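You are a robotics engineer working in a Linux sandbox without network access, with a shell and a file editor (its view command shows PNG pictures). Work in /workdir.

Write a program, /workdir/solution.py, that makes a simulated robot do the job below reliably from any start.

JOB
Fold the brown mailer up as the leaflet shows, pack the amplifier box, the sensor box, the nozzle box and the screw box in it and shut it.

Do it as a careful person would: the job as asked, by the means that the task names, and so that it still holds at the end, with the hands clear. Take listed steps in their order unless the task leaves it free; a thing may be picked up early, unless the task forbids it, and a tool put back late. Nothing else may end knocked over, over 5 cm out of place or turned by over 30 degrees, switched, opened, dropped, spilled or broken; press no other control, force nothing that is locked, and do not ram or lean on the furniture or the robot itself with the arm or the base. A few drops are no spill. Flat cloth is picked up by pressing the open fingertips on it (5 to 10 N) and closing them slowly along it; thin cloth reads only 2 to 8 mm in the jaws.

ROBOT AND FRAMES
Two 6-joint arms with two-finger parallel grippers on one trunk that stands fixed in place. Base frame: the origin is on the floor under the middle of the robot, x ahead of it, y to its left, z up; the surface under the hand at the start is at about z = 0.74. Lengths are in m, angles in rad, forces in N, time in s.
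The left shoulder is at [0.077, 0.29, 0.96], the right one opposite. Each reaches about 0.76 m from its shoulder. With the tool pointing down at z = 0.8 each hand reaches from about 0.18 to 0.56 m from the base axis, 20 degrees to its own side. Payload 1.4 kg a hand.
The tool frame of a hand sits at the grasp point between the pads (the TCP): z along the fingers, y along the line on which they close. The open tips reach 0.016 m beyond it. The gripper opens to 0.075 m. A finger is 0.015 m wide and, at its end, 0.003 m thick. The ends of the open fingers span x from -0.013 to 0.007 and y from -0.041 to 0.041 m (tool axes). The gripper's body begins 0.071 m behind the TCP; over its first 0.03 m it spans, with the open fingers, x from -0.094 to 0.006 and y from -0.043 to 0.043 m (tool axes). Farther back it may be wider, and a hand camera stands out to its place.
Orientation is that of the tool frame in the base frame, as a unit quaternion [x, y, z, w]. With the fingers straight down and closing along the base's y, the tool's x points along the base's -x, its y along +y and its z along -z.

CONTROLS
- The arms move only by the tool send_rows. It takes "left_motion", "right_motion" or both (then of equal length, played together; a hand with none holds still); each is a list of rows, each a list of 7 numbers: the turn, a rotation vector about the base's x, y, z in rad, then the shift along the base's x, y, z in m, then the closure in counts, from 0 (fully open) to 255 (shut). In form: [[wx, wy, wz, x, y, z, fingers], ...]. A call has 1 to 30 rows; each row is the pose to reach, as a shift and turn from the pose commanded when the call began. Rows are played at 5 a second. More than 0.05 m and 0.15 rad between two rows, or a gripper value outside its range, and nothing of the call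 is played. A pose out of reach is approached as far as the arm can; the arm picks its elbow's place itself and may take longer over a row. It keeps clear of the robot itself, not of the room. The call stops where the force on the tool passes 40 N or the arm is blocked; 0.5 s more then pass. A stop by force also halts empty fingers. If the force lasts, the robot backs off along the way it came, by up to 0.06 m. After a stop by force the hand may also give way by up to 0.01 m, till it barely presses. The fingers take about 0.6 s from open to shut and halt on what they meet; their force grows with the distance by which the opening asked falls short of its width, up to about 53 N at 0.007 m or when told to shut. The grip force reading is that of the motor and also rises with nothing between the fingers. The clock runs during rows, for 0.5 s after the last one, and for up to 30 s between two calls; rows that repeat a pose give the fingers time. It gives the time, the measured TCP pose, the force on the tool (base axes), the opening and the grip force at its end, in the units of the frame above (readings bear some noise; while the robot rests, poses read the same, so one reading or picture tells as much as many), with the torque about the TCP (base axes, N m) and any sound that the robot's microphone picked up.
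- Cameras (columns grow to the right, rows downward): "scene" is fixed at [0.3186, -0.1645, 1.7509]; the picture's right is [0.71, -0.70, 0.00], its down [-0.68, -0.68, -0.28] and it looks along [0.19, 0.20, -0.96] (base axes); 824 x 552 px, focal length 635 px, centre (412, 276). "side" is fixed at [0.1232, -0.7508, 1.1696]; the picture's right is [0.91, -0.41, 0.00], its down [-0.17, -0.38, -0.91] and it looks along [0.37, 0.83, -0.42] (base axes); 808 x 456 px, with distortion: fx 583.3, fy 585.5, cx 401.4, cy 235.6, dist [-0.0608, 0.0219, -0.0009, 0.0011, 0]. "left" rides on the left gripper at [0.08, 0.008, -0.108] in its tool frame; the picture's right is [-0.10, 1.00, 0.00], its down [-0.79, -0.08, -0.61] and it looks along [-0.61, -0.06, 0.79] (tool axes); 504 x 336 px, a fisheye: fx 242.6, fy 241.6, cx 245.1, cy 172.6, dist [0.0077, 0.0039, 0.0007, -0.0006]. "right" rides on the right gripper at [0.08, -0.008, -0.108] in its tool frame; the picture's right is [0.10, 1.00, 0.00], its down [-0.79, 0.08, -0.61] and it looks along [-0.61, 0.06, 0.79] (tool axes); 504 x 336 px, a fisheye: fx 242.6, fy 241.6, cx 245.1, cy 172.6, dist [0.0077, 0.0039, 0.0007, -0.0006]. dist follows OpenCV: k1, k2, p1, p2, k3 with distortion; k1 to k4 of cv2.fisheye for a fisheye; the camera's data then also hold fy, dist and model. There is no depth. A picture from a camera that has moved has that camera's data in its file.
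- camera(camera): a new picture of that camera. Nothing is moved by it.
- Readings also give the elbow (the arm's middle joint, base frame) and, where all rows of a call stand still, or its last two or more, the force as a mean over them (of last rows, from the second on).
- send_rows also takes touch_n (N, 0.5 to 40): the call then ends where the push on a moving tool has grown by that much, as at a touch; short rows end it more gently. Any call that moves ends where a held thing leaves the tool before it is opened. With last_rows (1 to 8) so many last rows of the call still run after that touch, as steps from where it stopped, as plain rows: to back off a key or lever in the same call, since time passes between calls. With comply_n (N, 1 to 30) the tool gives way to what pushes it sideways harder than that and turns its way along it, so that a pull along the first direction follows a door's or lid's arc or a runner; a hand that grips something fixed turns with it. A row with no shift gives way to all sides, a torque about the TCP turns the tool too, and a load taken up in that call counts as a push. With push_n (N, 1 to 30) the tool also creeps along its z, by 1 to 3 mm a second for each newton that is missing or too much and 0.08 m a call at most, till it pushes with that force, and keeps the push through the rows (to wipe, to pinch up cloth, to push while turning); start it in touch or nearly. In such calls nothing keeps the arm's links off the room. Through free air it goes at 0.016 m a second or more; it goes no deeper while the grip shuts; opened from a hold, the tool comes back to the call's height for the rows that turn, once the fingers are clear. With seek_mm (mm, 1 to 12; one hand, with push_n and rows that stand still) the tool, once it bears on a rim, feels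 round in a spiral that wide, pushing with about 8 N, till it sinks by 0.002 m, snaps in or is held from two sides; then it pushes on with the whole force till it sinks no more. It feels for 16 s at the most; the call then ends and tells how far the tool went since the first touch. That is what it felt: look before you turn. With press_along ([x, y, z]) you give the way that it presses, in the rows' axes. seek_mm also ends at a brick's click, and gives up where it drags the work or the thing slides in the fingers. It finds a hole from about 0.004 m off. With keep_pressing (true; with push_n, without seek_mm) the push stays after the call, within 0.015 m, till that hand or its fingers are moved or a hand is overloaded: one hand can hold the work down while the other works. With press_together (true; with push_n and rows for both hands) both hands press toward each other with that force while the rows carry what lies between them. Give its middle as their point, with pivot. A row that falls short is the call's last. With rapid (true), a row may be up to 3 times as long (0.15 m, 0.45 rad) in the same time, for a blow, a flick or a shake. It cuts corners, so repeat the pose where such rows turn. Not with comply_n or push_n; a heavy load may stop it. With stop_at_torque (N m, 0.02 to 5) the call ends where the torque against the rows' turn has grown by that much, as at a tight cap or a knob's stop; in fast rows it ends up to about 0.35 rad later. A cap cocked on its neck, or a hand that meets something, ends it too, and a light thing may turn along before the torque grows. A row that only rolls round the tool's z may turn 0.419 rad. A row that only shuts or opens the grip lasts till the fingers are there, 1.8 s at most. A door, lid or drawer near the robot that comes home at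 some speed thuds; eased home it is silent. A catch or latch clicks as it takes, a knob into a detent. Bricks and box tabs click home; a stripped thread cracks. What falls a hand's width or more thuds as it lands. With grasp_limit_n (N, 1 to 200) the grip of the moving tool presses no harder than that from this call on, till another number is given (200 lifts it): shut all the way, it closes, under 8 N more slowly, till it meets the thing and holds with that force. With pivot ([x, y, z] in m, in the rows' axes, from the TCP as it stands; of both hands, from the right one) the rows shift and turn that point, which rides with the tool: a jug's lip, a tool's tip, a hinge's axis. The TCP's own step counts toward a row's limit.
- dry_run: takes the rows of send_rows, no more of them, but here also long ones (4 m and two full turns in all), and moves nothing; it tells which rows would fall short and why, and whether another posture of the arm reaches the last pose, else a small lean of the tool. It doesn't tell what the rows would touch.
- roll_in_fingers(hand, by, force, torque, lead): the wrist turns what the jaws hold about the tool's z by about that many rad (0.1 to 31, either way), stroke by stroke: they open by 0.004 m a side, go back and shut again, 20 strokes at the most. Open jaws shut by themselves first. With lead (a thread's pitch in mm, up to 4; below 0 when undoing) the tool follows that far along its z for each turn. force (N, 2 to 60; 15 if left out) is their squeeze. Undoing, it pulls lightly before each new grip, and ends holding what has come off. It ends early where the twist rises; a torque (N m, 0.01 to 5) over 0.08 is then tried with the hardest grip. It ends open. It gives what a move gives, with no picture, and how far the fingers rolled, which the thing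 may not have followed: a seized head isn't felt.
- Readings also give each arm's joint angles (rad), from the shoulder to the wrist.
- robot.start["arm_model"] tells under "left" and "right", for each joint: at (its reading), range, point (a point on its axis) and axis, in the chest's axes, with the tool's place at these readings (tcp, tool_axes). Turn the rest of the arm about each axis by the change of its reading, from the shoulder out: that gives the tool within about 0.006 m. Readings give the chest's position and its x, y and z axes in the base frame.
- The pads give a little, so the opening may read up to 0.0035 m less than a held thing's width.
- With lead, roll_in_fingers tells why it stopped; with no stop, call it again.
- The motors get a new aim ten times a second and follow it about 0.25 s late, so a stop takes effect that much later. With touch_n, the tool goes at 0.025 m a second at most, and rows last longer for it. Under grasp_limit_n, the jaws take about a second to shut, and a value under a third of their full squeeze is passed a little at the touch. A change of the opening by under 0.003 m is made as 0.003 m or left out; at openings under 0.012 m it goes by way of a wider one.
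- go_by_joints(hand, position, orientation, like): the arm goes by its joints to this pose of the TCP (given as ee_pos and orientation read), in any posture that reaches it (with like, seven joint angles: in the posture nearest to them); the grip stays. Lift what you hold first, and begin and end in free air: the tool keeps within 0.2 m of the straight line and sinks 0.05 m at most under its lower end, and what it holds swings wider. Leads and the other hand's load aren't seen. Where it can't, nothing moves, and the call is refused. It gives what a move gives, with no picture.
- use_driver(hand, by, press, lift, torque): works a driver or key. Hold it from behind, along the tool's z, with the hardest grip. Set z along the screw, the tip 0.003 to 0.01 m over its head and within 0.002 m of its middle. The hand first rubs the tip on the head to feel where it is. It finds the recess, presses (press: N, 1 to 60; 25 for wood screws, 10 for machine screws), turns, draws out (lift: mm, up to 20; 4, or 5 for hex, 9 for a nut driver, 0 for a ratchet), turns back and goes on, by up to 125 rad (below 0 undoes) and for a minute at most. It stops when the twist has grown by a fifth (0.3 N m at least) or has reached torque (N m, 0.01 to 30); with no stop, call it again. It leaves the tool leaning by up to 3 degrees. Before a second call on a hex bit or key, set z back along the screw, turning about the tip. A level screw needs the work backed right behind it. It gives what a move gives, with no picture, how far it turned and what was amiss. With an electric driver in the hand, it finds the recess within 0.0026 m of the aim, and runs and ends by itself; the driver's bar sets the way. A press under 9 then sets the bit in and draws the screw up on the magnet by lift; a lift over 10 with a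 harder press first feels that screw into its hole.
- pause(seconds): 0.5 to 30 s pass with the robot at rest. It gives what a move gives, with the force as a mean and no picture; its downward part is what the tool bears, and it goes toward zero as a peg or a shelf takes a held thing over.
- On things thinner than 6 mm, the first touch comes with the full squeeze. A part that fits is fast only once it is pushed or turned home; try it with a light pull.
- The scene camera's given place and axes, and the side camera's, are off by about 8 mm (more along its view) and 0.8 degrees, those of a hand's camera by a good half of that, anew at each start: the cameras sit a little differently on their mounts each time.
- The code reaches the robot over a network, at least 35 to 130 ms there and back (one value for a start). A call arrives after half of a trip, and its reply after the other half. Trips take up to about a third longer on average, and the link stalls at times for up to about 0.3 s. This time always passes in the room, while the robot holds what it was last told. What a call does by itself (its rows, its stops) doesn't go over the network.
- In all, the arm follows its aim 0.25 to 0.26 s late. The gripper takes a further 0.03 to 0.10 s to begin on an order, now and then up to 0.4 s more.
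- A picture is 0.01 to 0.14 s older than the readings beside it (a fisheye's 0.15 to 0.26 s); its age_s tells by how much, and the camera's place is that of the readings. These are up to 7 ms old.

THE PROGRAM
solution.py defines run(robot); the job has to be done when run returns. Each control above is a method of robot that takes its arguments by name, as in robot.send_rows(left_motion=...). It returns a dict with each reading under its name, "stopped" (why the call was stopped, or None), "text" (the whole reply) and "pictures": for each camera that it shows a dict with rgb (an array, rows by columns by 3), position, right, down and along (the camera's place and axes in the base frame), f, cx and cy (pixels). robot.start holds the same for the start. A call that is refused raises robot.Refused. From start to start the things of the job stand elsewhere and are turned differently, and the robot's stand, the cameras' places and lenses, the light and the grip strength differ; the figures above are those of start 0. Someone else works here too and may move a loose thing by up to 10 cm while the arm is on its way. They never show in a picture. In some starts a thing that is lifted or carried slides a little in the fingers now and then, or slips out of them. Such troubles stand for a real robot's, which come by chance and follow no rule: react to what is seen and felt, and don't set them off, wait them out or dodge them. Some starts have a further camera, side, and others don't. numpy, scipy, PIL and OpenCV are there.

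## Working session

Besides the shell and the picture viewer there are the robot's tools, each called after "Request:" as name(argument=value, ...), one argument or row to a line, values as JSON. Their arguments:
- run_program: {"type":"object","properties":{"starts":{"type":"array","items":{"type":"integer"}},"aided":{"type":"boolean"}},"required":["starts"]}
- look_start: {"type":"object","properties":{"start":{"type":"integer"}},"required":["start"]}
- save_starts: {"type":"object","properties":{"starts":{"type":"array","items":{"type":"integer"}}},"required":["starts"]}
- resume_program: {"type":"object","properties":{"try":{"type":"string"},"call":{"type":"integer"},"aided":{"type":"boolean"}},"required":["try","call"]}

Start 0 reads:
time_s: 0.0
left_ee_pos: [0.3033, 0.1366, 0.9513]
left_orientation: [0.003, 1.0, 0.008, -0.005]
left_force: [0.5, 0.5, 0.3]
left_ft_torque: [0.02, -0.01, -0.03]
left_gripper_width: 0.075
left_finger_force: 0.0
left_joint angles: [0.522, 0.243, 0.0, 1.667, 1.248, 1.58, 0.517]
left_elbow: [0.132, 0.258, 1.2157]
right_ee_pos: [0.3076, -0.1278, 0.9877]
right_orientation: [-0.002, 1.0, 0.01, 0.003]
right_force: [0.7, -1.1, -0.2]
right_ft_torque: [0.06, 0.0, 0.01]
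right_gripper_width: 0.075
right_finger_force: 0.1
right_joint angles: [0.527, 0.241, 0.0, 1.522, 1.363, 1.559, 0.524]
right_elbow: [0.132, -0.258, 1.2161]
chest position: [0.0, 0.0, 0.96]
chest axes: [[1.0, 0.0, 0.0], [0.0, 1.0, 0.0], [0.0, 0.0, 1.0]]
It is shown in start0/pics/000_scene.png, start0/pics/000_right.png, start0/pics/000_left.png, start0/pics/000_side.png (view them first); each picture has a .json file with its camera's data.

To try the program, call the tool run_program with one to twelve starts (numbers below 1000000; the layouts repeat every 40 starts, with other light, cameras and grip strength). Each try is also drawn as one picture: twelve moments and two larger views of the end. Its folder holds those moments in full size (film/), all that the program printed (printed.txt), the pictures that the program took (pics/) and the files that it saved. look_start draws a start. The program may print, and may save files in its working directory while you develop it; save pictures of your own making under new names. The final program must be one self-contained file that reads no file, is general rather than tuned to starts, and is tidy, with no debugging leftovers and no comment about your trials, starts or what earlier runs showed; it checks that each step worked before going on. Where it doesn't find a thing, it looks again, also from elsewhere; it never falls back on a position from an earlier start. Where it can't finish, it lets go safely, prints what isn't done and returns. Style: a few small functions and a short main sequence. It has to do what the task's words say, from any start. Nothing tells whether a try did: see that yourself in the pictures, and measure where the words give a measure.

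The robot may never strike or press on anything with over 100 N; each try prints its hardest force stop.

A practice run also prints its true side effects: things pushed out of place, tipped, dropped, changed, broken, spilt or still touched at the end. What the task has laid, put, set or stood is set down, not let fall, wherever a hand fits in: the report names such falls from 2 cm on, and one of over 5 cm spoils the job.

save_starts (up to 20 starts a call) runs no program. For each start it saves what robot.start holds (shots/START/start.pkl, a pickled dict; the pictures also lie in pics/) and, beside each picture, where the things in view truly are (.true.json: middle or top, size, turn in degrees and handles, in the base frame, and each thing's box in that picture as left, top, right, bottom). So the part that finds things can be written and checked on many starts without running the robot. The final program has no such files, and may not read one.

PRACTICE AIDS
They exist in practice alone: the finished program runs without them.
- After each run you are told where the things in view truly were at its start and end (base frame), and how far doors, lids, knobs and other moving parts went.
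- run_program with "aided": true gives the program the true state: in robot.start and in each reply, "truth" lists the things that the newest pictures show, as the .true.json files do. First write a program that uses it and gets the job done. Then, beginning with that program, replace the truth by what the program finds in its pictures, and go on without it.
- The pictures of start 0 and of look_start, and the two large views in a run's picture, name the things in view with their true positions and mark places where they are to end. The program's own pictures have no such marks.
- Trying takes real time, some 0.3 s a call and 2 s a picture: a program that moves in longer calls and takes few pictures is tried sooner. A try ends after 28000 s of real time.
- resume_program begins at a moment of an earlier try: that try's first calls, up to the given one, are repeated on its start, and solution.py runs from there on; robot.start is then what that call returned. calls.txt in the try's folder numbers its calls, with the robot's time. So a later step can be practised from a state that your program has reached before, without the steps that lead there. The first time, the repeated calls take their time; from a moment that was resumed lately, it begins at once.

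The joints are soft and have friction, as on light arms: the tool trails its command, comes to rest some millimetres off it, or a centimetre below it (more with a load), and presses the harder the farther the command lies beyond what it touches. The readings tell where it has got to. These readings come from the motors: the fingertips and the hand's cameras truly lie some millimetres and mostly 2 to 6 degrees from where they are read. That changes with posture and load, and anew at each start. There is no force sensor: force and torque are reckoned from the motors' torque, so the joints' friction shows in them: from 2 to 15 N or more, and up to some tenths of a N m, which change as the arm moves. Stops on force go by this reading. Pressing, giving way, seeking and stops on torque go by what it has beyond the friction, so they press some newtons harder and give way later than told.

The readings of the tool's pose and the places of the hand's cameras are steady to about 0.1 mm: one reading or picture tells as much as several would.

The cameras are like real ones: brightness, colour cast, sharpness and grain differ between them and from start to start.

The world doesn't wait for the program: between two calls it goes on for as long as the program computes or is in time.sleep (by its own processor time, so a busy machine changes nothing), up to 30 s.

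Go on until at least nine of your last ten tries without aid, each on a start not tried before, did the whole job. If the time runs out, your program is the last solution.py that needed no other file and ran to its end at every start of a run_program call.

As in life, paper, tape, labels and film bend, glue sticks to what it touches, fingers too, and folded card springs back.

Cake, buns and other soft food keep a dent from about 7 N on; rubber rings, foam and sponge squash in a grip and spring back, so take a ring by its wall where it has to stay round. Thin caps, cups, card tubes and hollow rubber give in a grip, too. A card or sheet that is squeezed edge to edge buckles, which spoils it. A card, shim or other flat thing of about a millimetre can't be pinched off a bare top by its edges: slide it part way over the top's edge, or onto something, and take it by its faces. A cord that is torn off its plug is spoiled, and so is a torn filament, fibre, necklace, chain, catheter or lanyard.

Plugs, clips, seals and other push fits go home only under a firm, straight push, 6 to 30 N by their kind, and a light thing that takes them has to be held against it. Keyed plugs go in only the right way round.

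```bash
cd /workdir; ls -laR . | head -60; for f in start0/pics/*.json; do echo $f; cat $f; echo; done; nproc; free -g; python3 -V
```

```text
.:
total 16
drwxr-xr-x  4 agent agent 4096 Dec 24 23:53 .
drwxr-xr-x 22 root  root  4096 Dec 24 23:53 ..
drwxr-xr-x  2 agent agent 4096 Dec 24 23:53 pics
drwxr-xr-x  3 agent agent 4096 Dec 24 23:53 start0

./pics:
total 8
drwxr-xr-x 2 agent agent 4096 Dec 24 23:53 .
drwxr-xr-x 4 agent agent 4096 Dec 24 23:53 ..

./start0:
total 12
drwxr-xr-x 3 agent agent 4096 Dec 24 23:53 .
drwxr-xr-x 4 agent agent 4096 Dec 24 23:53 ..
drwxr-xr-x 2 agent agent 4096 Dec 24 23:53 pics

./start0/pics:
total 1688
drwxr-xr-x 2 agent agent   4096 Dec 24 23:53 .
drwxr-xr-x 3 agent agent   4096 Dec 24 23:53 ..
-rw-r--r-- 1 agent agent    274 Jan  1  1970 000_left.json
-rw-r--r-- 1 agent agent 216192 Jan  1  1970 000_left.png
-rw-r--r-- 1 agent agent    275 Jan  1  1970 000_right.json
-rw-r--r-- 1 agent agent 259325 Jan  1  1970 000_right.png
-rw-r--r-- 1 agent agent    197 Jan  1  1970 000_scene.json
-rw-r--r-- 1 agent agent 706583 Jan  1  1970 000_scene.png
-rw-r--r-- 1 agent agent    278 Jan  1  1970 000_side.json
-rw-r--r-- 1 agent agent 513757 Jan  1  1970 000_side.png
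start0/pics/000_left.json
{"position": [0.2247, 0.1436, 1.0605], "right": [0.1022, 0.9947, 0.0152], "down": [0.7927, -0.0907, 0.6029], "along": [0.601, -0.0495, -0.7977], "f": 242.6, "cx": 245.1, "cy": 172.6, "fy": 241.6, "dist": [0.0077, 0.0039, 0.0007, -0.0006], "model": "fisheye", "age_s": 0.198}
start0/pics/000_right.json
{"position": [0.2269, -0.1383, 1.0943], "right": [-0.1014, 0.9947, 0.0178], "down": [0.7829, 0.0687, 0.6184], "along": [0.6138, 0.0765, -0.7857], "f": 242.6, "cx": 245.1, "cy": 172.6, "fy": 241.6, "dist": [0.0077, 0.0039, 0.0007, -0.0006], "model": "fisheye", "age_s": 0.216}
start0/pics/000_scene.json
{"position": [0.3186, -0.1645, 1.7509], "right": [0.7093, -0.7049, 0.0], "down": [-0.6777, -0.682, -0.275], "along": [0.1938, 0.1951, -0.9614], "f": 635.2, "cx": 412.0, "cy": 276.0, "age_s": 0.046}
start0/pics/000_side.json
{"position": [0.1232, -0.7508, 1.1696], "right": [0.9133, -0.4073, 0.0], "down": [-0.1711, -0.3837, -0.9075], "along": [0.3696, 0.8288, -0.4201], "f": 583.3, "cx": 401.4, "cy": 235.6, "fy": 585.5, "dist": [-0.0608, 0.0219, -0.0009, 0.0011, 0], "model": "radial", "age_s": 0.054}
2
               total        used        free      shared  buff/cache   available
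Mem:               3           0           3           0           0           3
Swap:              0           0           0
Python 3.13.15
```

View /workdir/start0/pics/000_scene.png

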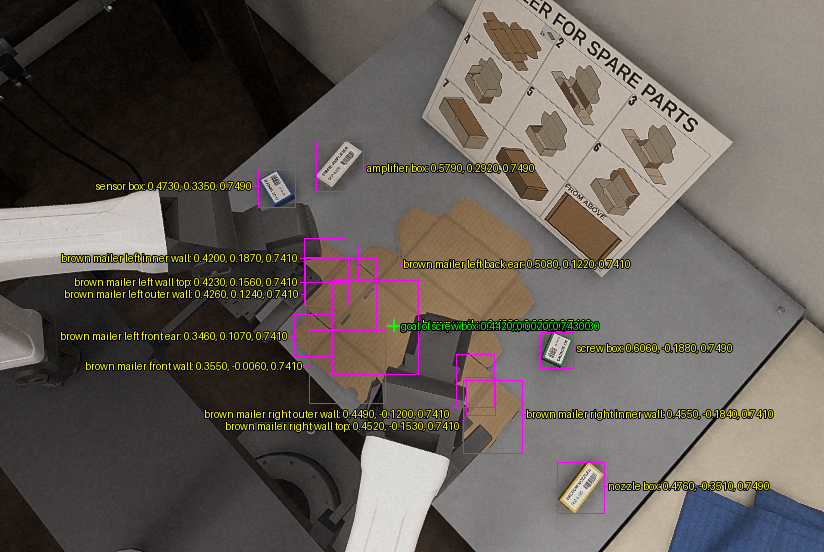

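View /workdir/start0/pics/000_side.png

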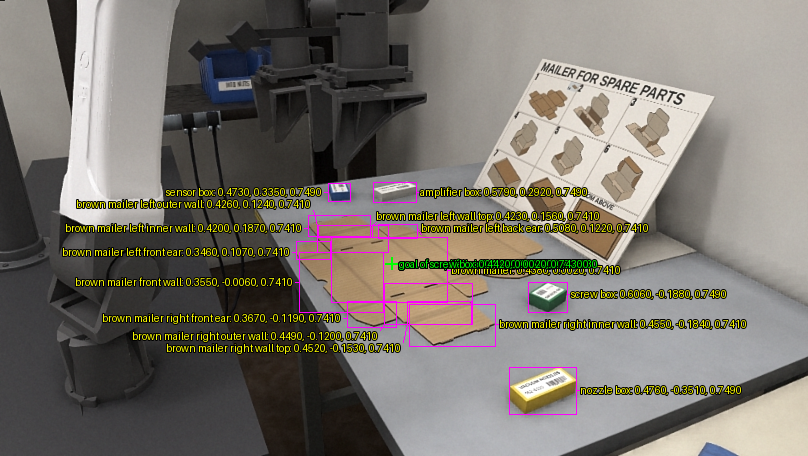

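View /workdir/start0/pics/000_left.png

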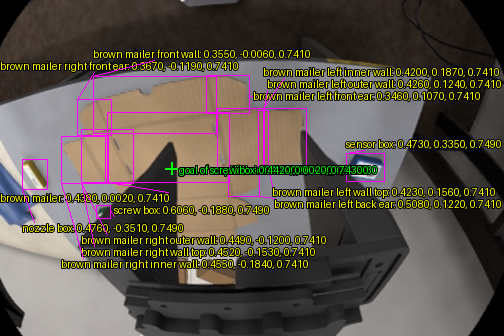

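View /workdir/start0/pics/000_right.png

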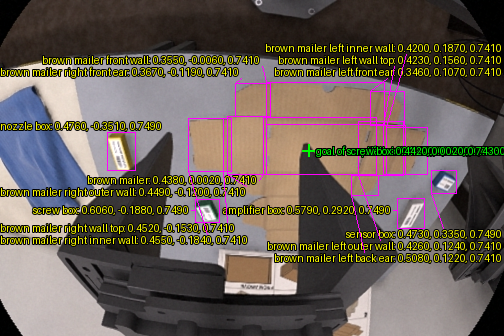

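Request:
save_starts(
  starts=[0,1,2,3,4,5,6,7,8,9,10,11,12,13,14,15,16,17,18,19],
)

```text
shots/0: start.pkl, pics/000_scene.true.json, pics/000_right.true.json, pics/000_left.true.json, pics/000_side.true.json
shots/1: start.pkl, pics/000_scene.true.json, pics/000_right.true.json, pics/000_left.true.json, pics/000_side.true.json
shots/2: start.pkl, pics/000_scene.true.json, pics/000_right.true.json, pics/000_left.true.json, pics/000_side.true.json
shots/3: start.pkl, pics/000_scene.true.json, pics/000_right.true.json, pics/000_left.true.json, pics/000_side.true.json
shots/4: start.pkl, pics/000_scene.true.json, pics/000_right.true.json, pics/000_left.true.json, pics/000_side.true.json
shots/5: start.pkl, pics/000_scene.true.json, pics/000_right.true.json, pics/000_left.true.json, pics/000_side.true.json
shots/6: start.pkl, pics/000_scene.true.json, pics/000_right.true.json, pics/000_left.true.json, pics/000_side.true.json
shots/7: start.pkl, pics/000_scene.true.json, pics/000_right.true.json, pics/000_left.true.json, pics/000_side.true.json
shots/8: start.pkl, pics/000_scene.true.json, pics/000_right.true.json, pics/000_left.true.json, pics/000_side.true.json
shots/9: start.pkl, pics/000_scene.true.json, pics/000_right.true.json, pics/000_left.true.json, pics/000_side.true.json
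shots/10: start.pkl, pics/000_scene.true.json, pics/000_right.true.json, pics/000_left.true.json, pics/000_side.true.json
shots/11: start.pkl, pics/000_scene.true.json, pics/000_right.true.json, pics/000_left.true.json, pics/000_side.true.json
shots/12: start.pkl, pics/000_scene.true.json, pics/000_right.true.json, pics/000_left.true.json, pics/000_side.true.json
shots/13: start.pkl, pics/000_scene.true.json, pics/000_right.true.json, pics/000_left.true.json, pics/000_side.true.json
shots/14: start.pkl, pics/000_scene.true.json, pics/000_right.true.json, pics/000_left.true.json, pics/000_side.true.json
shots/15: start.pkl, pics/000_scene.true.json, pics/000_right.true.json, pics/000_left.true.json, pics/000_side.true.json
shots/16: start.pkl, pics/000_scene.true.json, pics/000_right.true.json, pics/000_left.true.json, pics/000_side.true.json
shots/17: start.pkl, pics/000_scene.true.json, pics/000_right.true.json, pics/000_left.true.json, pics/000_side.true.json
shots/18: start.pkl, pics/000_scene.true.json, pics/000_right.true.json, pics/000_left.true.json, pics/000_side.true.json
shots/19: start.pkl, pics/000_scene.true.json, pics/000_right.true.json, pics/000_left.true.json, pics/000_side.true.json
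```

```bash
cd /workdir; ls -la shots/0 shots/0/pics; python3 -c "
import json,pickle
d=json.load(open('shots/0/pics/000_scene.true.json'))
print(json.dumps(d)[:6000])
s=pickle.load(open('shots/0/start.pkl','rb'))
for k,v in s.items():
    if k=='pictures':
        for c,p in v.items(): print(c,{a:(b if a!='rgb' else b.shape) for a,b in p.items()})
    else: print(k,v)
"; pip list 2>/dev/null
```

```text
shots/0:
total 3424
drwxr-xr-x  3 agent agent    4096 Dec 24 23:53 .
drwxr-xr-x 22 agent agent    4096 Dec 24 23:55 ..
drwxr-xr-x  2 agent agent    4096 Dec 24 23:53 pics
-rw-r--r--  1 agent agent 3491330 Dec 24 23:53 start.pkl

shots/0/pics:
total 1660
drwxr-xr-x 2 agent agent   4096 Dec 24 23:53 .
drwxr-xr-x 3 agent agent   4096 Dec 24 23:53 ..
-rw-r--r-- 1 agent agent    274 Jan  1  1970 000_left.json
-rw-r--r-- 1 agent agent 192121 Jan  1  1970 000_left.png
-rw-r--r-- 1 agent agent   3318 Jan  1  1970 000_left.true.json
-rw-r--r-- 1 agent agent    275 Jan  1  1970 000_right.json
-rw-r--r-- 1 agent agent 241777 Jan  1  1970 000_right.png
-rw-r--r-- 1 agent agent   3355 Jan  1  1970 000_right.true.json
-rw-r--r-- 1 agent agent    197 Jan  1  1970 000_scene.json
-rw-r--r-- 1 agent agent 716266 Jan  1  1970 000_scene.png
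-rw-r--r-- 1 agent agent   3329 Jan  1  1970 000_scene.true.json
-rw-r--r-- 1 agent agent    278 Jan  1  1970 000_side.json
-rw-r--r-- 1 agent agent 503514 Jan  1  1970 000_side.png
-rw-r--r-- 1 agent agent   3358 Jan  1  1970 000_side.true.json
{"time_s": 0.0, "things": [{"name": "brown mailer", "centre": [0.438, 0.002, 0.741], "size": [0.186, 0.108, 0.003], "yaw": -85.0, "tilt": 0, "foot_top_z": [0.74, 0.743], "box": [332, 280, 418, 374]}, {"name": "amplifier box", "centre": [0.579, 0.292, 0.749], "size": [0.084, 0.036, 0.018], "yaw": 9.0, "tilt": 0, "foot_top_z": [0.74, 0.758], "box": [316, 141, 363, 191]}, {"name": "brown mailer inside", "top": [0.442, 0.002, 0.743], "size": [0.142, 0.081], "yaw": -85.0}, {"name": "sensor box", "centre": [0.473, 0.335, 0.749], "size": [0.056, 0.038, 0.018], "yaw": 78.0, "tilt": 0, "foot_top_z": [0.74, 0.758], "box": [258, 169, 295, 207]}, {"name": "nozzle box", "centre": [0.476, -0.351, 0.749], "size": [0.072, 0.028, 0.018], "yaw": 4.0, "tilt": 0, "foot_top_z": [0.74, 0.758], "box": [557, 462, 604, 513]}, {"name": "screw box", "centre": [0.606, -0.188, 0.749], "size": [0.046, 0.034, 0.018], "yaw": -160.0, "tilt": 0, "foot_top_z": [0.74, 0.758], "box": [540, 332, 573, 368]}, {"name": "brown mailer left front ear", "centre": [0.346, 0.107, 0.741], "handles": [[0.348, 0.126, 0.741]], "moves": "turns", "axis": [1.0, 0.09, 0.0], "pivot": [0.346, 0.083, 0.741], "now": -0.0, "shut_open": [90.0, 0.0], "box": [294, 314, 332, 356]}, {"name": "brown mailer left wall top", "centre": [0.423, 0.156, 0.741], "moves": "turns", "axis": [1.0, 0.09, 0.0], "pivot": [0.424, 0.152, 0.741], "now": 0.0, "shut_open": [90.0, 0.0], "box": [304, 257, 348, 305]}, {"name": "brown mailer left outer wall", "centre": [0.426, 0.124, 0.741], "moves": "turns", "axis":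 [1.0, 0.09, 0.0], "pivot": [0.429, 0.094, 0.741], "now": -0.0, "shut_open": [90.0, 0.0], "box": [305, 258, 376, 329]}, {"name": "brown mailer left inner wall", "centre": [0.42, 0.187, 0.741], "handles": [[0.418, 0.208, 0.741]], "moves": "turns", "axis": [1.0, 0.09, 0.0], "pivot": [0.423, 0.159, 0.741], "now": 0.0, "shut_open": [90.0, 0.0], "box": [304, 238, 345, 282]}, {"name": "brown mailer right front ear", "centre": [0.367, -0.119, 0.741], "handles": [[0.372, -0.137, 0.741]], "moves": "turns", "axis": [-1.0, -0.09, 0.0], "pivot": [0.363, -0.096, 0.741], "now": -0.0, "shut_open": [90.0, 0.0]}, {"name": "brown mailer front wall", "centre": [0.355, -0.006, 0.741], "moves": "turns", "axis": [-0.09, 1.0, 0.0], "pivot": [0.384, -0.003, 0.741], "now": 0.0, "shut_open": [90.0, 0.0], "box": [309, 330, 385, 403]}, {"name": "brown mailer right outer wall", "centre": [0.449, -0.12, 0.741], "moves": "turns", "axis": [-1.0, -0.09, 0.0], "pivot": [0.446, -0.091, 0.741], "now": -0.0, "shut_open": [90.0, 0.0], "box": [456, 354, 494, 407]}, {"name": "brown mailer right wall top", "centre": [0.452, -0.153, 0.741], "moves": "turns", "axis": [-1.0, -0.09, 0.0], "pivot": [0.452, -0.149, 0.741], "now": 0.0, "shut_open": [90.0, 0.0], "box": [466, 377, 495, 415]}, {"name": "brown mailer right inner wall", "centre": [0.455, -0.184, 0.741], "handles": [[0.457, -0.205, 0.741]], "moves": "turns", "axis": [-1.0, -0.09, 0.0], "pivot": [0.452, -0.156, 0.741], "now": 0.0, "shut_open": [90.0, 0.0], "box": [463, 380, 522, 453]}, {"name": "brown mailer left back ear", "centre": [0.508, 0.122, 0.741], "handles": [[0.503, 0.14, 0.741]], "moves": "turns", "axis": [1.0, 0.09, 0.0], "pivot": [0.513, 0.099, 0.741], "now": 0.0, "shut_open": [90.0, 0.0], "box": [358, 245, 399, 280]}]}
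stopped None
text time_s: 0.0
left_ee_pos: [0.3033, 0.1366, 0.9513]
left_orientation: [0.003, 1.0, 0.008, -0.005]
left_force: [0.5, 0.5, 0.3]
left_ft_torque: [0.02, -0.01, -0.03]
left_gripper_width: 0.075
left_finger_force: 0.0
left_joint angles: [0.522, 0.243, 0.0, 1.667, 1.248, 1.58, 0.517]
left_elbow: [0.132, 0.258, 1.2157]
right_ee_pos: [0.3076, -0.1278, 0.9877]
right_orientation: [-0.002, 1.0, 0.01, 0.003]
right_force: [0.7, -1.1, -0.2]
right_ft_torque: [0.06, 0.0, 0.01]
right_gripper_width: 0.075
right_finger_force: 0.1
right_joint angles: [0.527, 0.241, 0.0, 1.522, 1.363, 1.559, 0.524]
right_elbow: [0.132, -0.258, 1.2161]
chest position: [0.0, 0.0, 0.96]
chest axes: [[1.0, 0.0, 0.0], [0.0, 1.0, 0.0], [0.0, 0.0, 1.0]]
time_s 0.0
left_ee_pos [0.3033, 0.1366, 0.9513]
left_orientation [0.003, 1.0, 0.008, -0.005]
left_force [0.5, 0.5, 0.3]
left_ft_torque [0.02, -0.01, -0.03]
left_gripper_width 0.075
left_finger_force 0.0
left_joint angles [0.522, 0.243, 0.0, 1.667, 1.248, 1.58, 0.517]
left_elbow [0.132, 0.258, 1.2157]
right_ee_pos [0.3076, -0.1278, 0.9877]
right_orientation [-0.002, 1.0, 0.01, 0.003]
right_force [0.7, -1.1, -0.2]
right_ft_torque [0.06, 0.0, 0.01]
right_gripper_width 0.075
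right_finger_force 0.1
right_joint angles [0.527, 0.241, 0.0, 1.522, 1.363, 1.559, 0.524]
right_elbow [0.132, -0.258, 1.2161]
chest position [0.0, 0.0, 0.96]
chest axes [[1.0, 0.0, 0.0], [0.0, 1.0, 0.0], [0.0, 0.0, 1.0]]
scene {'position': array([ 0.3186, -0.1645,  1.7509]), 'right': array([ 0.7093, -0.7049,  0.    ]), 'down': array([-0.6777, -0.682 , -0.275 ]), 'along': array([ 0.1938,  0.1951, -0.9614]), 'f': 635.2, 'cx': 412.0, 'cy': 276.0, 'age_s': 0.046, 'rgb': (552, 824, 3)}
right {'position': array([ 0.2269, -0.1383,  1.0943]), 'right': array([-0.1014,  0.9947,  0.0178]), 'down': array([0.7829, 0.0687, 0.6184]), 'along': array([ 0.6138,  0.0765, -0.7857]), 'f': 242.6, 'cx': 245.1, 'cy': 172.6, 'fy': 241.6, 'dist': array([ 0.0077,  0.0039,  0.0007, -0.0006]), 'model': 'fisheye', 'age_s': 0.216, 'rgb': (336, 504, 3)}
left {'position': array([0.2247, 0.1436, 1.0605]), 'right': array([0.1022, 0.9947, 0.0152]), 'down': array([ 0.7927, -0.0907,  0.6029]), 'along': array([ 0.601 , -0.0495, -0.7977]), 'f': 242.6, 'cx': 245.1, 'cy': 172.6, 'fy': 241.6, 'dist': array([ 0.0077,  0.0039,  0.0007, -0.0006]), 'model': 'fisheye', 'age_s': 0.198, 'rgb': (336, 504, 3)}
side {'position': array([ 0.1232, -0.7508,  1.1696]), 'right': array([ 0.9133, -0.4073,  0.    ]), 'down': array([-0.1711, -0.3837, -0.9075]), 'along': array([ 0.3696,  0.8288, -0.4201]), 'f': 583.3, 'cx': 401.4, 'cy': 235.6, 'fy': 585.5, 'dist': array([-0.0608,  0.0219, -0.0009,  0.0011,  0.    ]), 'model': 'radial', 'age_s': 0.054, 'rgb': (456, 808, 3)}
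arm_model {'left': {'at': [0.52238, 0.24347, 0.0, 1.66661, 1.24843, 1.58022, 0.51697], 'range': [[-2.58309, 3.01942], [-1.53589, 2.05949], [0.0, 0.0], [0.03491, 3.05433], [-1.53589, 1.53589], [0.03491, 3.10669], [-2.05949, 2.05949]], 'point': [[0.06, 0.3, -0.0409], [0.0773, 0.29, 0.0], [0.0773, 0.29, 0.0], [0.1325, 0.2583, 0.2562], [0.35, 0.133, 0.2313], [0.3831, 0.114, 0.1566], [0.3486, 0.1342, 0.122]], 'axis': [[0.0, 0.0, -1.0], [0.4989, 0.8666, 0.0], [0.0, 0.0, 0.0], [0.4989, 0.8666, 0.0], [0.4989, 0.8666, 0.0], [0.8665, -0.4989, -0.0168], [0.0099, -0.0165, 0.9998]], 'slides': [False, False, False, False, False, False, False], 'tcp': [0.3033, 0.1366, -0.0085], 'tool_axes': [[-0.9999, 0.0054, 0.01], [0.0055, 0.9999, 0.0165], [-0.0099, 0.0165, -0.9998]]}, 'right': {'at': [0.52674, 0.2412, 0.0, 1.52245, 1.36293, 1.55788, 0.52377], 'range': [[-2.58309, 3.01942], [-1.53589, 2.05949], [0.0, 0.0], [0.03491, 3.05433], [-1.53589, 1.53589], [0.03491, 3.10669], [-2.05949, 2.05949]], 'point': [[0.06, -0.3, -0.0409], [0.0773, -0.2899, 0.0], [0.0773, -0.2899, 0.0], [0.1318, -0.2582, 0.2564], [0.3496, -0.1316, 0.2683], [0.3847, -0.1112, 0.1949], [0.3508, -0.1304, 0.159]], 'axis': [[0.0, 0.0, 1.0], [-0.5027, 0.8645, 0.0], [0.0, 0.0, 0.0], [-0.5027, 0.8645, 0.0], [-0.5027, 0.8645, 0.0], [-0.8644, -0.5026, -0.0149], [0.0063, 0.0187, -0.9998]], 'slides': [False, False, False, False, False, False, False], 'tcp': [0.3076, -0.128, 0.0277], 'tool_axes': [[-1.0, -0.0029, -0.0064], [-0.003, 0.9998, 0.0187], [0.0063, 0.0187, -0.9998]]}}
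```

Request:
save_starts(
  starts=[20,21,22,23,24,25,26,27,28,29],
)

```text
shots/20: start.pkl, pics/000_scene.true.json, pics/000_right.true.json, pics/000_left.true.json, pics/000_side.true.json
shots/21: start.pkl, pics/000_scene.true.json, pics/000_right.true.json, pics/000_left.true.json, pics/000_side.true.json
shots/22: start.pkl, pics/000_scene.true.json, pics/000_right.true.json, pics/000_left.true.json, pics/000_side.true.json
shots/23: start.pkl, pics/000_scene.true.json, pics/000_right.true.json, pics/000_left.true.json, pics/000_side.true.json
shots/24: start.pkl, pics/000_scene.true.json, pics/000_right.true.json, pics/000_left.true.json, pics/000_side.true.json
shots/25: start.pkl, pics/000_scene.true.json, pics/000_right.true.json, pics/000_left.true.json, pics/000_side.true.json
shots/26: start.pkl, pics/000_scene.true.json, pics/000_right.true.json, pics/000_left.true.json, pics/000_side.true.json
shots/27: start.pkl, pics/000_scene.true.json, pics/000_right.true.json, pics/000_left.true.json, pics/000_side.true.json
shots/28: start.pkl, pics/000_scene.true.json, pics/000_right.true.json, pics/000_left.true.json, pics/000_side.true.json
shots/29: start.pkl, pics/000_scene.true.json, pics/000_right.true.json, pics/000_left.true.json, pics/000_side.true.json
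```

```bash
cd /workdir; mkdir -p v; python3 -c "
from PIL import Image
im=Image.open('shots/0/pics/000_scene.png'); 
im.crop((410,0,740,290)).resize((1320,1160),Image.LANCZOS).save('v/a.png')
im=Image.open('shots/0/pics/000_side.png'); 
im.crop((460,50,730,270)).resize((1350,1100),Image.LANCZOS).save('v/b.png')
ims=[Image.open(f'shots/{i}/pics/000_scene.png') for i in range(12)]
W=Image.new('RGB',(3*618,4*414))
for i,m in enumerate(ims): W.paste(m.resize((618,414)),((i%3)*618,(i//3)*414))
W.save('v/c.png')
"
python3 -c "
import json
for i in range(30):
    T={}
    for c in ['scene','side','left','right']:
        try: d=json.load(open(f'/workdir/shots/{i}/pics/000_{c}.true.json'))
        except Exception as e: print('no',c); continue
        for t in d['things']: T[t['name']]=t
    print(i,' | '.join(f\"{n.split()[0][:3]} {T[n]['centre']} {T[n]['size']} {T[n]['yaw']}\" for n in ['brown mailer','amplifier box','sensor box','nozzle box','screw box'] if n in T))
    if i<3: print([n for n in T])
"
```

```text
0 bro [0.438, 0.002, 0.741] [0.186, 0.108, 0.003] -85.0 | amp [0.579, 0.292, 0.749] [0.084, 0.036, 0.018] 9.0 | sen [0.473, 0.335, 0.749] [0.056, 0.038, 0.018] 78.0 | noz [0.476, -0.351, 0.749] [0.072, 0.028, 0.018] 4.0 | scr [0.606, -0.188, 0.749] [0.046, 0.034, 0.018] -160.0
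['brown mailer', 'amplifier box', 'brown mailer inside', 'sensor box', 'nozzle box', 'screw box', 'brown mailer left front ear', 'brown mailer left wall top', 'brown mailer left outer wall', 'brown mailer left inner wall', 'brown mailer right front ear', 'brown mailer front wall', 'brown mailer right outer wall', 'brown mailer right wall top', 'brown mailer right inner wall', 'brown mailer left back ear']
1 bro [0.314, -0.049, 0.741] [0.186, 0.108, 0.003] -89.0 | amp [0.558, 0.206, 0.749] [0.084, 0.036, 0.018] -94.0 | sen [0.303, 0.308, 0.749] [0.056, 0.038, 0.018] 148.0 | noz [0.477, -0.258, 0.749] [0.072, 0.028, 0.018] 46.0 | scr [0.574, -0.268, 0.749] [0.046, 0.034, 0.018] 103.0
['brown mailer', 'amplifier box', 'brown mailer inside', 'sensor box', 'nozzle box', 'screw box', 'brown mailer left wall top', 'brown mailer left outer wall', 'brown mailer right back ear', 'brown mailer left inner wall', 'brown mailer right outer wall', 'brown mailer right wall top', 'brown mailer left back ear', 'brown mailer right inner wall', 'brown mailer left front ear', 'brown mailer right lid wing']
2 bro [0.478, -0.105, 0.741] [0.186, 0.108, 0.003] -112.0 | amp [0.376, 0.179, 0.749] [0.084, 0.036, 0.018] -30.0 | sen [0.502, 0.184, 0.749] [0.056, 0.038, 0.018] -179.0 | noz [0.515, -0.444, 0.749] [0.072, 0.028, 0.018] 46.0 | scr [0.642, -0.398, 0.749] [0.046, 0.034, 0.018] -166.0
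['brown mailer', 'amplifier box', 'brown mailer inside', 'sensor box', 'nozzle box', 'screw box', 'brown mailer right inner wall', 'brown mailer right front ear', 'brown mailer right wall top', 'brown mailer left front ear', 'brown mailer right outer wall', 'brown mailer front wall', 'brown mailer right back ear', 'brown mailer left outer wall', 'brown mailer left wall top', 'brown mailer left inner wall']
3 bro [0.37, 0.06, 0.741] [0.186, 0.108, 0.003] -101.0 | amp [0.54, 0.353, 0.749] [0.084, 0.036, 0.018] 74.0 | sen [0.427, 0.378, 0.749] [0.056, 0.038, 0.018] -149.0 | noz [0.456, -0.18, 0.749] [0.072, 0.028, 0.018] 13.0 | scr [0.587, -0.23, 0.749] [0.046, 0.034, 0.018] -46.0
4 bro [0.409, 0.091, 0.741] [0.186, 0.108, 0.003] -74.0 | amp [0.44, 0.39, 0.749] [0.084, 0.036, 0.018] -56.0 | sen [0.287, 0.252, 0.749] [0.056, 0.038, 0.018] -76.0 | noz [0.383, -0.324, 0.749] [0.072, 0.028, 0.018] -42.0 | scr [0.398, -0.254, 0.749] [0.046, 0.034, 0.018] 8.0
5 bro [0.441, 0.105, 0.741] [0.186, 0.108, 0.003] -81.0 | amp [0.408, 0.383, 0.749] [0.084, 0.036, 0.018] -136.0 | sen [0.601, 0.347, 0.749] [0.056, 0.038, 0.018] 151.0 | noz [0.371, -0.279, 0.749] [0.072, 0.028, 0.018] 158.0 | scr [0.52, -0.232, 0.749] [0.046, 0.034, 0.018] -37.0
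6 bro [0.489, 0.006, 0.741] [0.186, 0.108, 0.003] 99.0 | amp [0.408, 0.4, 0.749] [0.084, 0.036, 0.018] 81.0 | sen [0.568, 0.329, 0.749] [0.056, 0.038, 0.018] -23.0 | noz [0.413, -0.201, 0.749] [0.072, 0.028, 0.018] -34.0 | scr [0.649, -0.242, 0.749] [0.046, 0.034, 0.018] 148.0
7 bro [0.446, -0.116, 0.741] [0.186, 0.108, 0.003] 36.0 | amp [0.421, 0.236, 0.749] [0.084, 0.036, 0.018] -22.0 | sen [0.529, 0.197, 0.749] [0.056, 0.038, 0.018] 61.0 | noz [0.491, -0.365, 0.749] [0.072, 0.028, 0.018] 10.0 | scr [0.447, -0.46, 0.749] [0.046, 0.034, 0.018] 72.0
8 bro [0.401, 0.007, 0.741] [0.186, 0.108, 0.003] -88.0 | amp [0.462, 0.265, 0.749] [0.084, 0.036, 0.018] 133.0 | sen [0.324, 0.325, 0.749] [0.056, 0.038, 0.018] 123.0 | noz [0.532, -0.334, 0.749] [0.072, 0.028, 0.018] -128.0 | scr [0.513, -0.239, 0.749] [0.046, 0.034, 0.018] -66.0
9 bro [0.452, 0.032, 0.741] [0.186, 0.108, 0.003] -122.0 | amp [0.361, 0.265, 0.749] [0.084, 0.036, 0.018] 174.0 | sen [0.575, 0.402, 0.749] [0.056, 0.038, 0.018] 61.0 | noz [0.421, -0.225, 0.749] [0.072, 0.028, 0.018] 111.0 | scr [0.538, -0.285, 0.749] [0.046, 0.034, 0.018] 148.0
10 bro [0.361, -0.035, 0.741] [0.186, 0.108, 0.003] -114.0 | amp [0.331, 0.206, 0.749] [0.084, 0.036, 0.018] -61.0 | sen [0.438, 0.25, 0.749] [0.056, 0.038, 0.018] 129.0 | noz [0.336, -0.388, 0.749] [0.072, 0.028, 0.018] 138.0 | scr [0.666, -0.314, 0.749] [0.046, 0.034, 0.018] -19.0
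11 bro [0.445, -0.083, 0.741] [0.186, 0.108, 0.003] -81.0 | amp [0.566, 0.187, 0.749] [0.084, 0.036, 0.018] -25.0 | sen [0.358, 0.18, 0.749] [0.056, 0.038, 0.018] 18.0 | noz [0.602, -0.252, 0.749] [0.072, 0.028, 0.018] -125.0 | scr [0.509, -0.401, 0.749] [0.046, 0.034, 0.018] -96.0
12 bro [0.47, -0.081, 0.741] [0.186, 0.108, 0.003] -91.0 | amp [0.67, 0.249, 0.749] [0.084, 0.036, 0.018] 129.0 | sen [0.545, 0.181, 0.749] [0.056, 0.038, 0.018] 45.0 | noz [0.638, -0.267, 0.749] [0.072, 0.028, 0.018] -49.0 | scr [0.495, -0.417, 0.749] [0.046, 0.034, 0.018] -109.0
13 bro [0.453, -0.054, 0.741] [0.186, 0.108, 0.003] -83.0 | amp [0.538, 0.188, 0.749] [0.084, 0.036, 0.018] 83.0 | sen [0.455, 0.23, 0.749] [0.056, 0.038, 0.018] 162.0 | noz [0.435, -0.347, 0.749] [0.072, 0.028, 0.018] 56.0 | scr [0.725, -0.354, 0.749] [0.046, 0.034, 0.018] -34.0
14 bro [0.387, 0.132, 0.741] [0.186, 0.108, 0.003] -103.0 | amp [0.319, 0.388, 0.749] [0.084, 0.036, 0.018] 3.0 | sen [0.567, 0.323, 0.749] [0.056, 0.038, 0.018] -44.0 | noz [0.463, -0.136, 0.749] [0.072, 0.028, 0.018] -134.0 | scr [0.512, -0.271, 0.749] [0.046, 0.034, 0.018] 173.0
15 bro [0.362, 0.051, 0.741] [0.186, 0.108, 0.003] -84.0 | amp [0.389, 0.35, 0.749] [0.084, 0.036, 0.018] -131.0 | sen [0.473, 0.254, 0.749] [0.056, 0.038, 0.018] -64.0 | noz [0.29, -0.28, 0.749] [0.072, 0.028, 0.018] 79.0 | scr [0.477, -0.282, 0.749] [0.046, 0.034, 0.018] 57.0
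16 bro [0.358, -0.025, 0.741] [0.186, 0.108, 0.003] -108.0 | amp [0.331, 0.231, 0.749] [0.084, 0.036, 0.018] 2.0 | sen [0.474, 0.241, 0.749] [0.056, 0.038, 0.018] 159.0 | noz [0.435, -0.295, 0.749] [0.072, 0.028, 0.018] -19.0 | scr [0.554, -0.277, 0.749] [0.046, 0.034, 0.018] -141.0
17 bro [0.514, 0.018, 0.741] [0.186, 0.108, 0.003] 55.0 | amp [0.454, 0.33, 0.749] [0.084, 0.036, 0.018] -20.0 | sen [0.619, 0.292, 0.749] [0.056, 0.038, 0.018] -164.0 | noz [0.473, -0.236, 0.749] [0.072, 0.028, 0.018] -150.0 | scr [0.565, -0.213, 0.749] [0.046, 0.034, 0.018] -61.0
18 bro [0.41, 0.004, 0.741] [0.186, 0.108, 0.003] -73.0 | amp [0.381, 0.282, 0.749] [0.084, 0.036, 0.018] -98.0 | sen [0.622, 0.234, 0.749] [0.056, 0.038, 0.018] 104.0 | noz [0.352, -0.32, 0.749] [0.072, 0.028, 0.018] -38.0 | scr [0.491, -0.319, 0.749] [0.046, 0.034, 0.018] 90.0
19 bro [0.337, 0.063, 0.741] [0.186, 0.108, 0.003] -82.0 | amp [0.294, 0.342, 0.749] [0.084, 0.036, 0.018] 79.0 | sen [0.483, 0.351, 0.749] [0.056, 0.038, 0.018] -130.0 | noz [0.279, -0.256, 0.749] [0.072, 0.028, 0.018] -103.0 | scr [0.354, -0.303, 0.749] [0.046, 0.034, 0.018] 90.0
20 bro [0.438, -0.037, 0.741] [0.186, 0.108, 0.003] -87.0 | amp [0.559, 0.27, 0.749] [0.084, 0.036, 0.018] 36.0 | sen [0.543, 0.163, 0.749] [0.056, 0.038, 0.018] -142.0 | noz [0.388, -0.352, 0.749] [0.072, 0.028, 0.018] 159.0 | scr [0.63, -0.288, 0.749] [0.046, 0.034, 0.018] -114.0
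21 bro [0.337, -0.075, 0.741] [0.186, 0.108, 0.003] -66.0 | amp [0.404, 0.157, 0.749] [0.084, 0.036, 0.018] -117.0 | sen [0.416, 0.265, 0.749] [0.056, 0.038, 0.018] 11.0 | noz [0.368, -0.374, 0.749] [0.072, 0.028, 0.018] 30.0 | scr [0.501, -0.408, 0.749] [0.046, 0.034, 0.018] 174.0
22 bro [0.404, -0.026, 0.741] [0.186, 0.108, 0.003] -115.0 | amp [0.346, 0.204, 0.749] [0.084, 0.036, 0.018] -38.0 | sen [0.605, 0.264, 0.749] [0.056, 0.038, 0.018] 57.0 | noz [0.63, -0.282, 0.749] [0.072, 0.028, 0.018] 5.0 | scr [0.449, -0.256, 0.749] [0.046, 0.034, 0.018] 99.0
23 bro [0.468, 0.102, 0.741] [0.186, 0.108, 0.003] -87.0 | amp [0.559, 0.393, 0.749] [0.084, 0.036, 0.018] -68.0 | sen [0.421, 0.437, 0.749] [0.056, 0.038, 0.018] -51.0 | noz [0.575, -0.142, 0.749] [0.072, 0.028, 0.018] 110.0 | scr [0.363, -0.12, 0.749] [0.046, 0.034, 0.018] -75.0
24 bro [0.411, 0.002, 0.741] [0.186, 0.108, 0.003] -65.0 | amp [0.461, 0.256, 0.749] [0.084, 0.036, 0.018] -95.0 | sen [0.38, 0.296, 0.749] [0.056, 0.038, 0.018] 23.0 | noz [0.582, -0.249, 0.749] [0.072, 0.028, 0.018] -168.0 | scr [0.609, -0.122, 0.749] [0.046, 0.034, 0.018] 87.0
25 bro [0.351, 0.005, 0.741] [0.186, 0.108, 0.003] -92.0 | amp [0.288, 0.364, 0.749] [0.084, 0.036, 0.018] -65.0 | sen [0.425, 0.324, 0.749] [0.056, 0.038, 0.018] 30.0 | noz [0.363, -0.27, 0.749] [0.072, 0.028, 0.018] -90.0 | scr [0.557, -0.179, 0.749] [0.046, 0.034, 0.018] -126.0
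26 bro [0.36, 0.041, 0.741] [0.186, 0.108, 0.003] -101.0 | amp [0.423, 0.328, 0.749] [0.084, 0.036, 0.018] -171.0 | sen [0.61, 0.27, 0.749] [0.056, 0.038, 0.018] -55.0 | noz [0.441, -0.198, 0.749] [0.072, 0.028, 0.018] 24.0 | scr [0.625, -0.338, 0.749] [0.046, 0.034, 0.018] -66.0
27 bro [0.477, 0.019, 0.741] [0.186, 0.108, 0.003] -61.0 | amp [0.413, 0.308, 0.749] [0.084, 0.036, 0.018] -62.0 | sen [0.552, 0.323, 0.749] [0.056, 0.038, 0.018] 78.0 | noz [0.415, -0.191, 0.749] [0.072, 0.028, 0.018] -121.0 | scr [0.677, -0.156, 0.749] [0.046, 0.034, 0.018] 119.0
28 bro [0.319, -0.032, 0.741] [0.186, 0.108, 0.003] -62.0 | amp [0.336, 0.305, 0.749] [0.084, 0.036, 0.018] 147.0 | sen [0.576, 0.179, 0.749] [0.056, 0.038, 0.018] 153.0 | noz [0.569, -0.157, 0.749] [0.072, 0.028, 0.018] 106.0 | scr [0.519, -0.302, 0.749] [0.046, 0.034, 0.018] -109.0
29 bro [0.421, -0.144, 0.741] [0.186, 0.108, 0.003] 83.0 | amp [0.305, 0.16, 0.749] [0.084, 0.036, 0.018] 101.0 | sen [0.487, 0.143, 0.749] [0.056, 0.038, 0.018] -124.0 | noz [0.488, -0.399, 0.749] [0.072, 0.028, 0.018] -128.0 | scr [0.296, -0.31, 0.749] [0.046, 0.034, 0.018] -103.0
```

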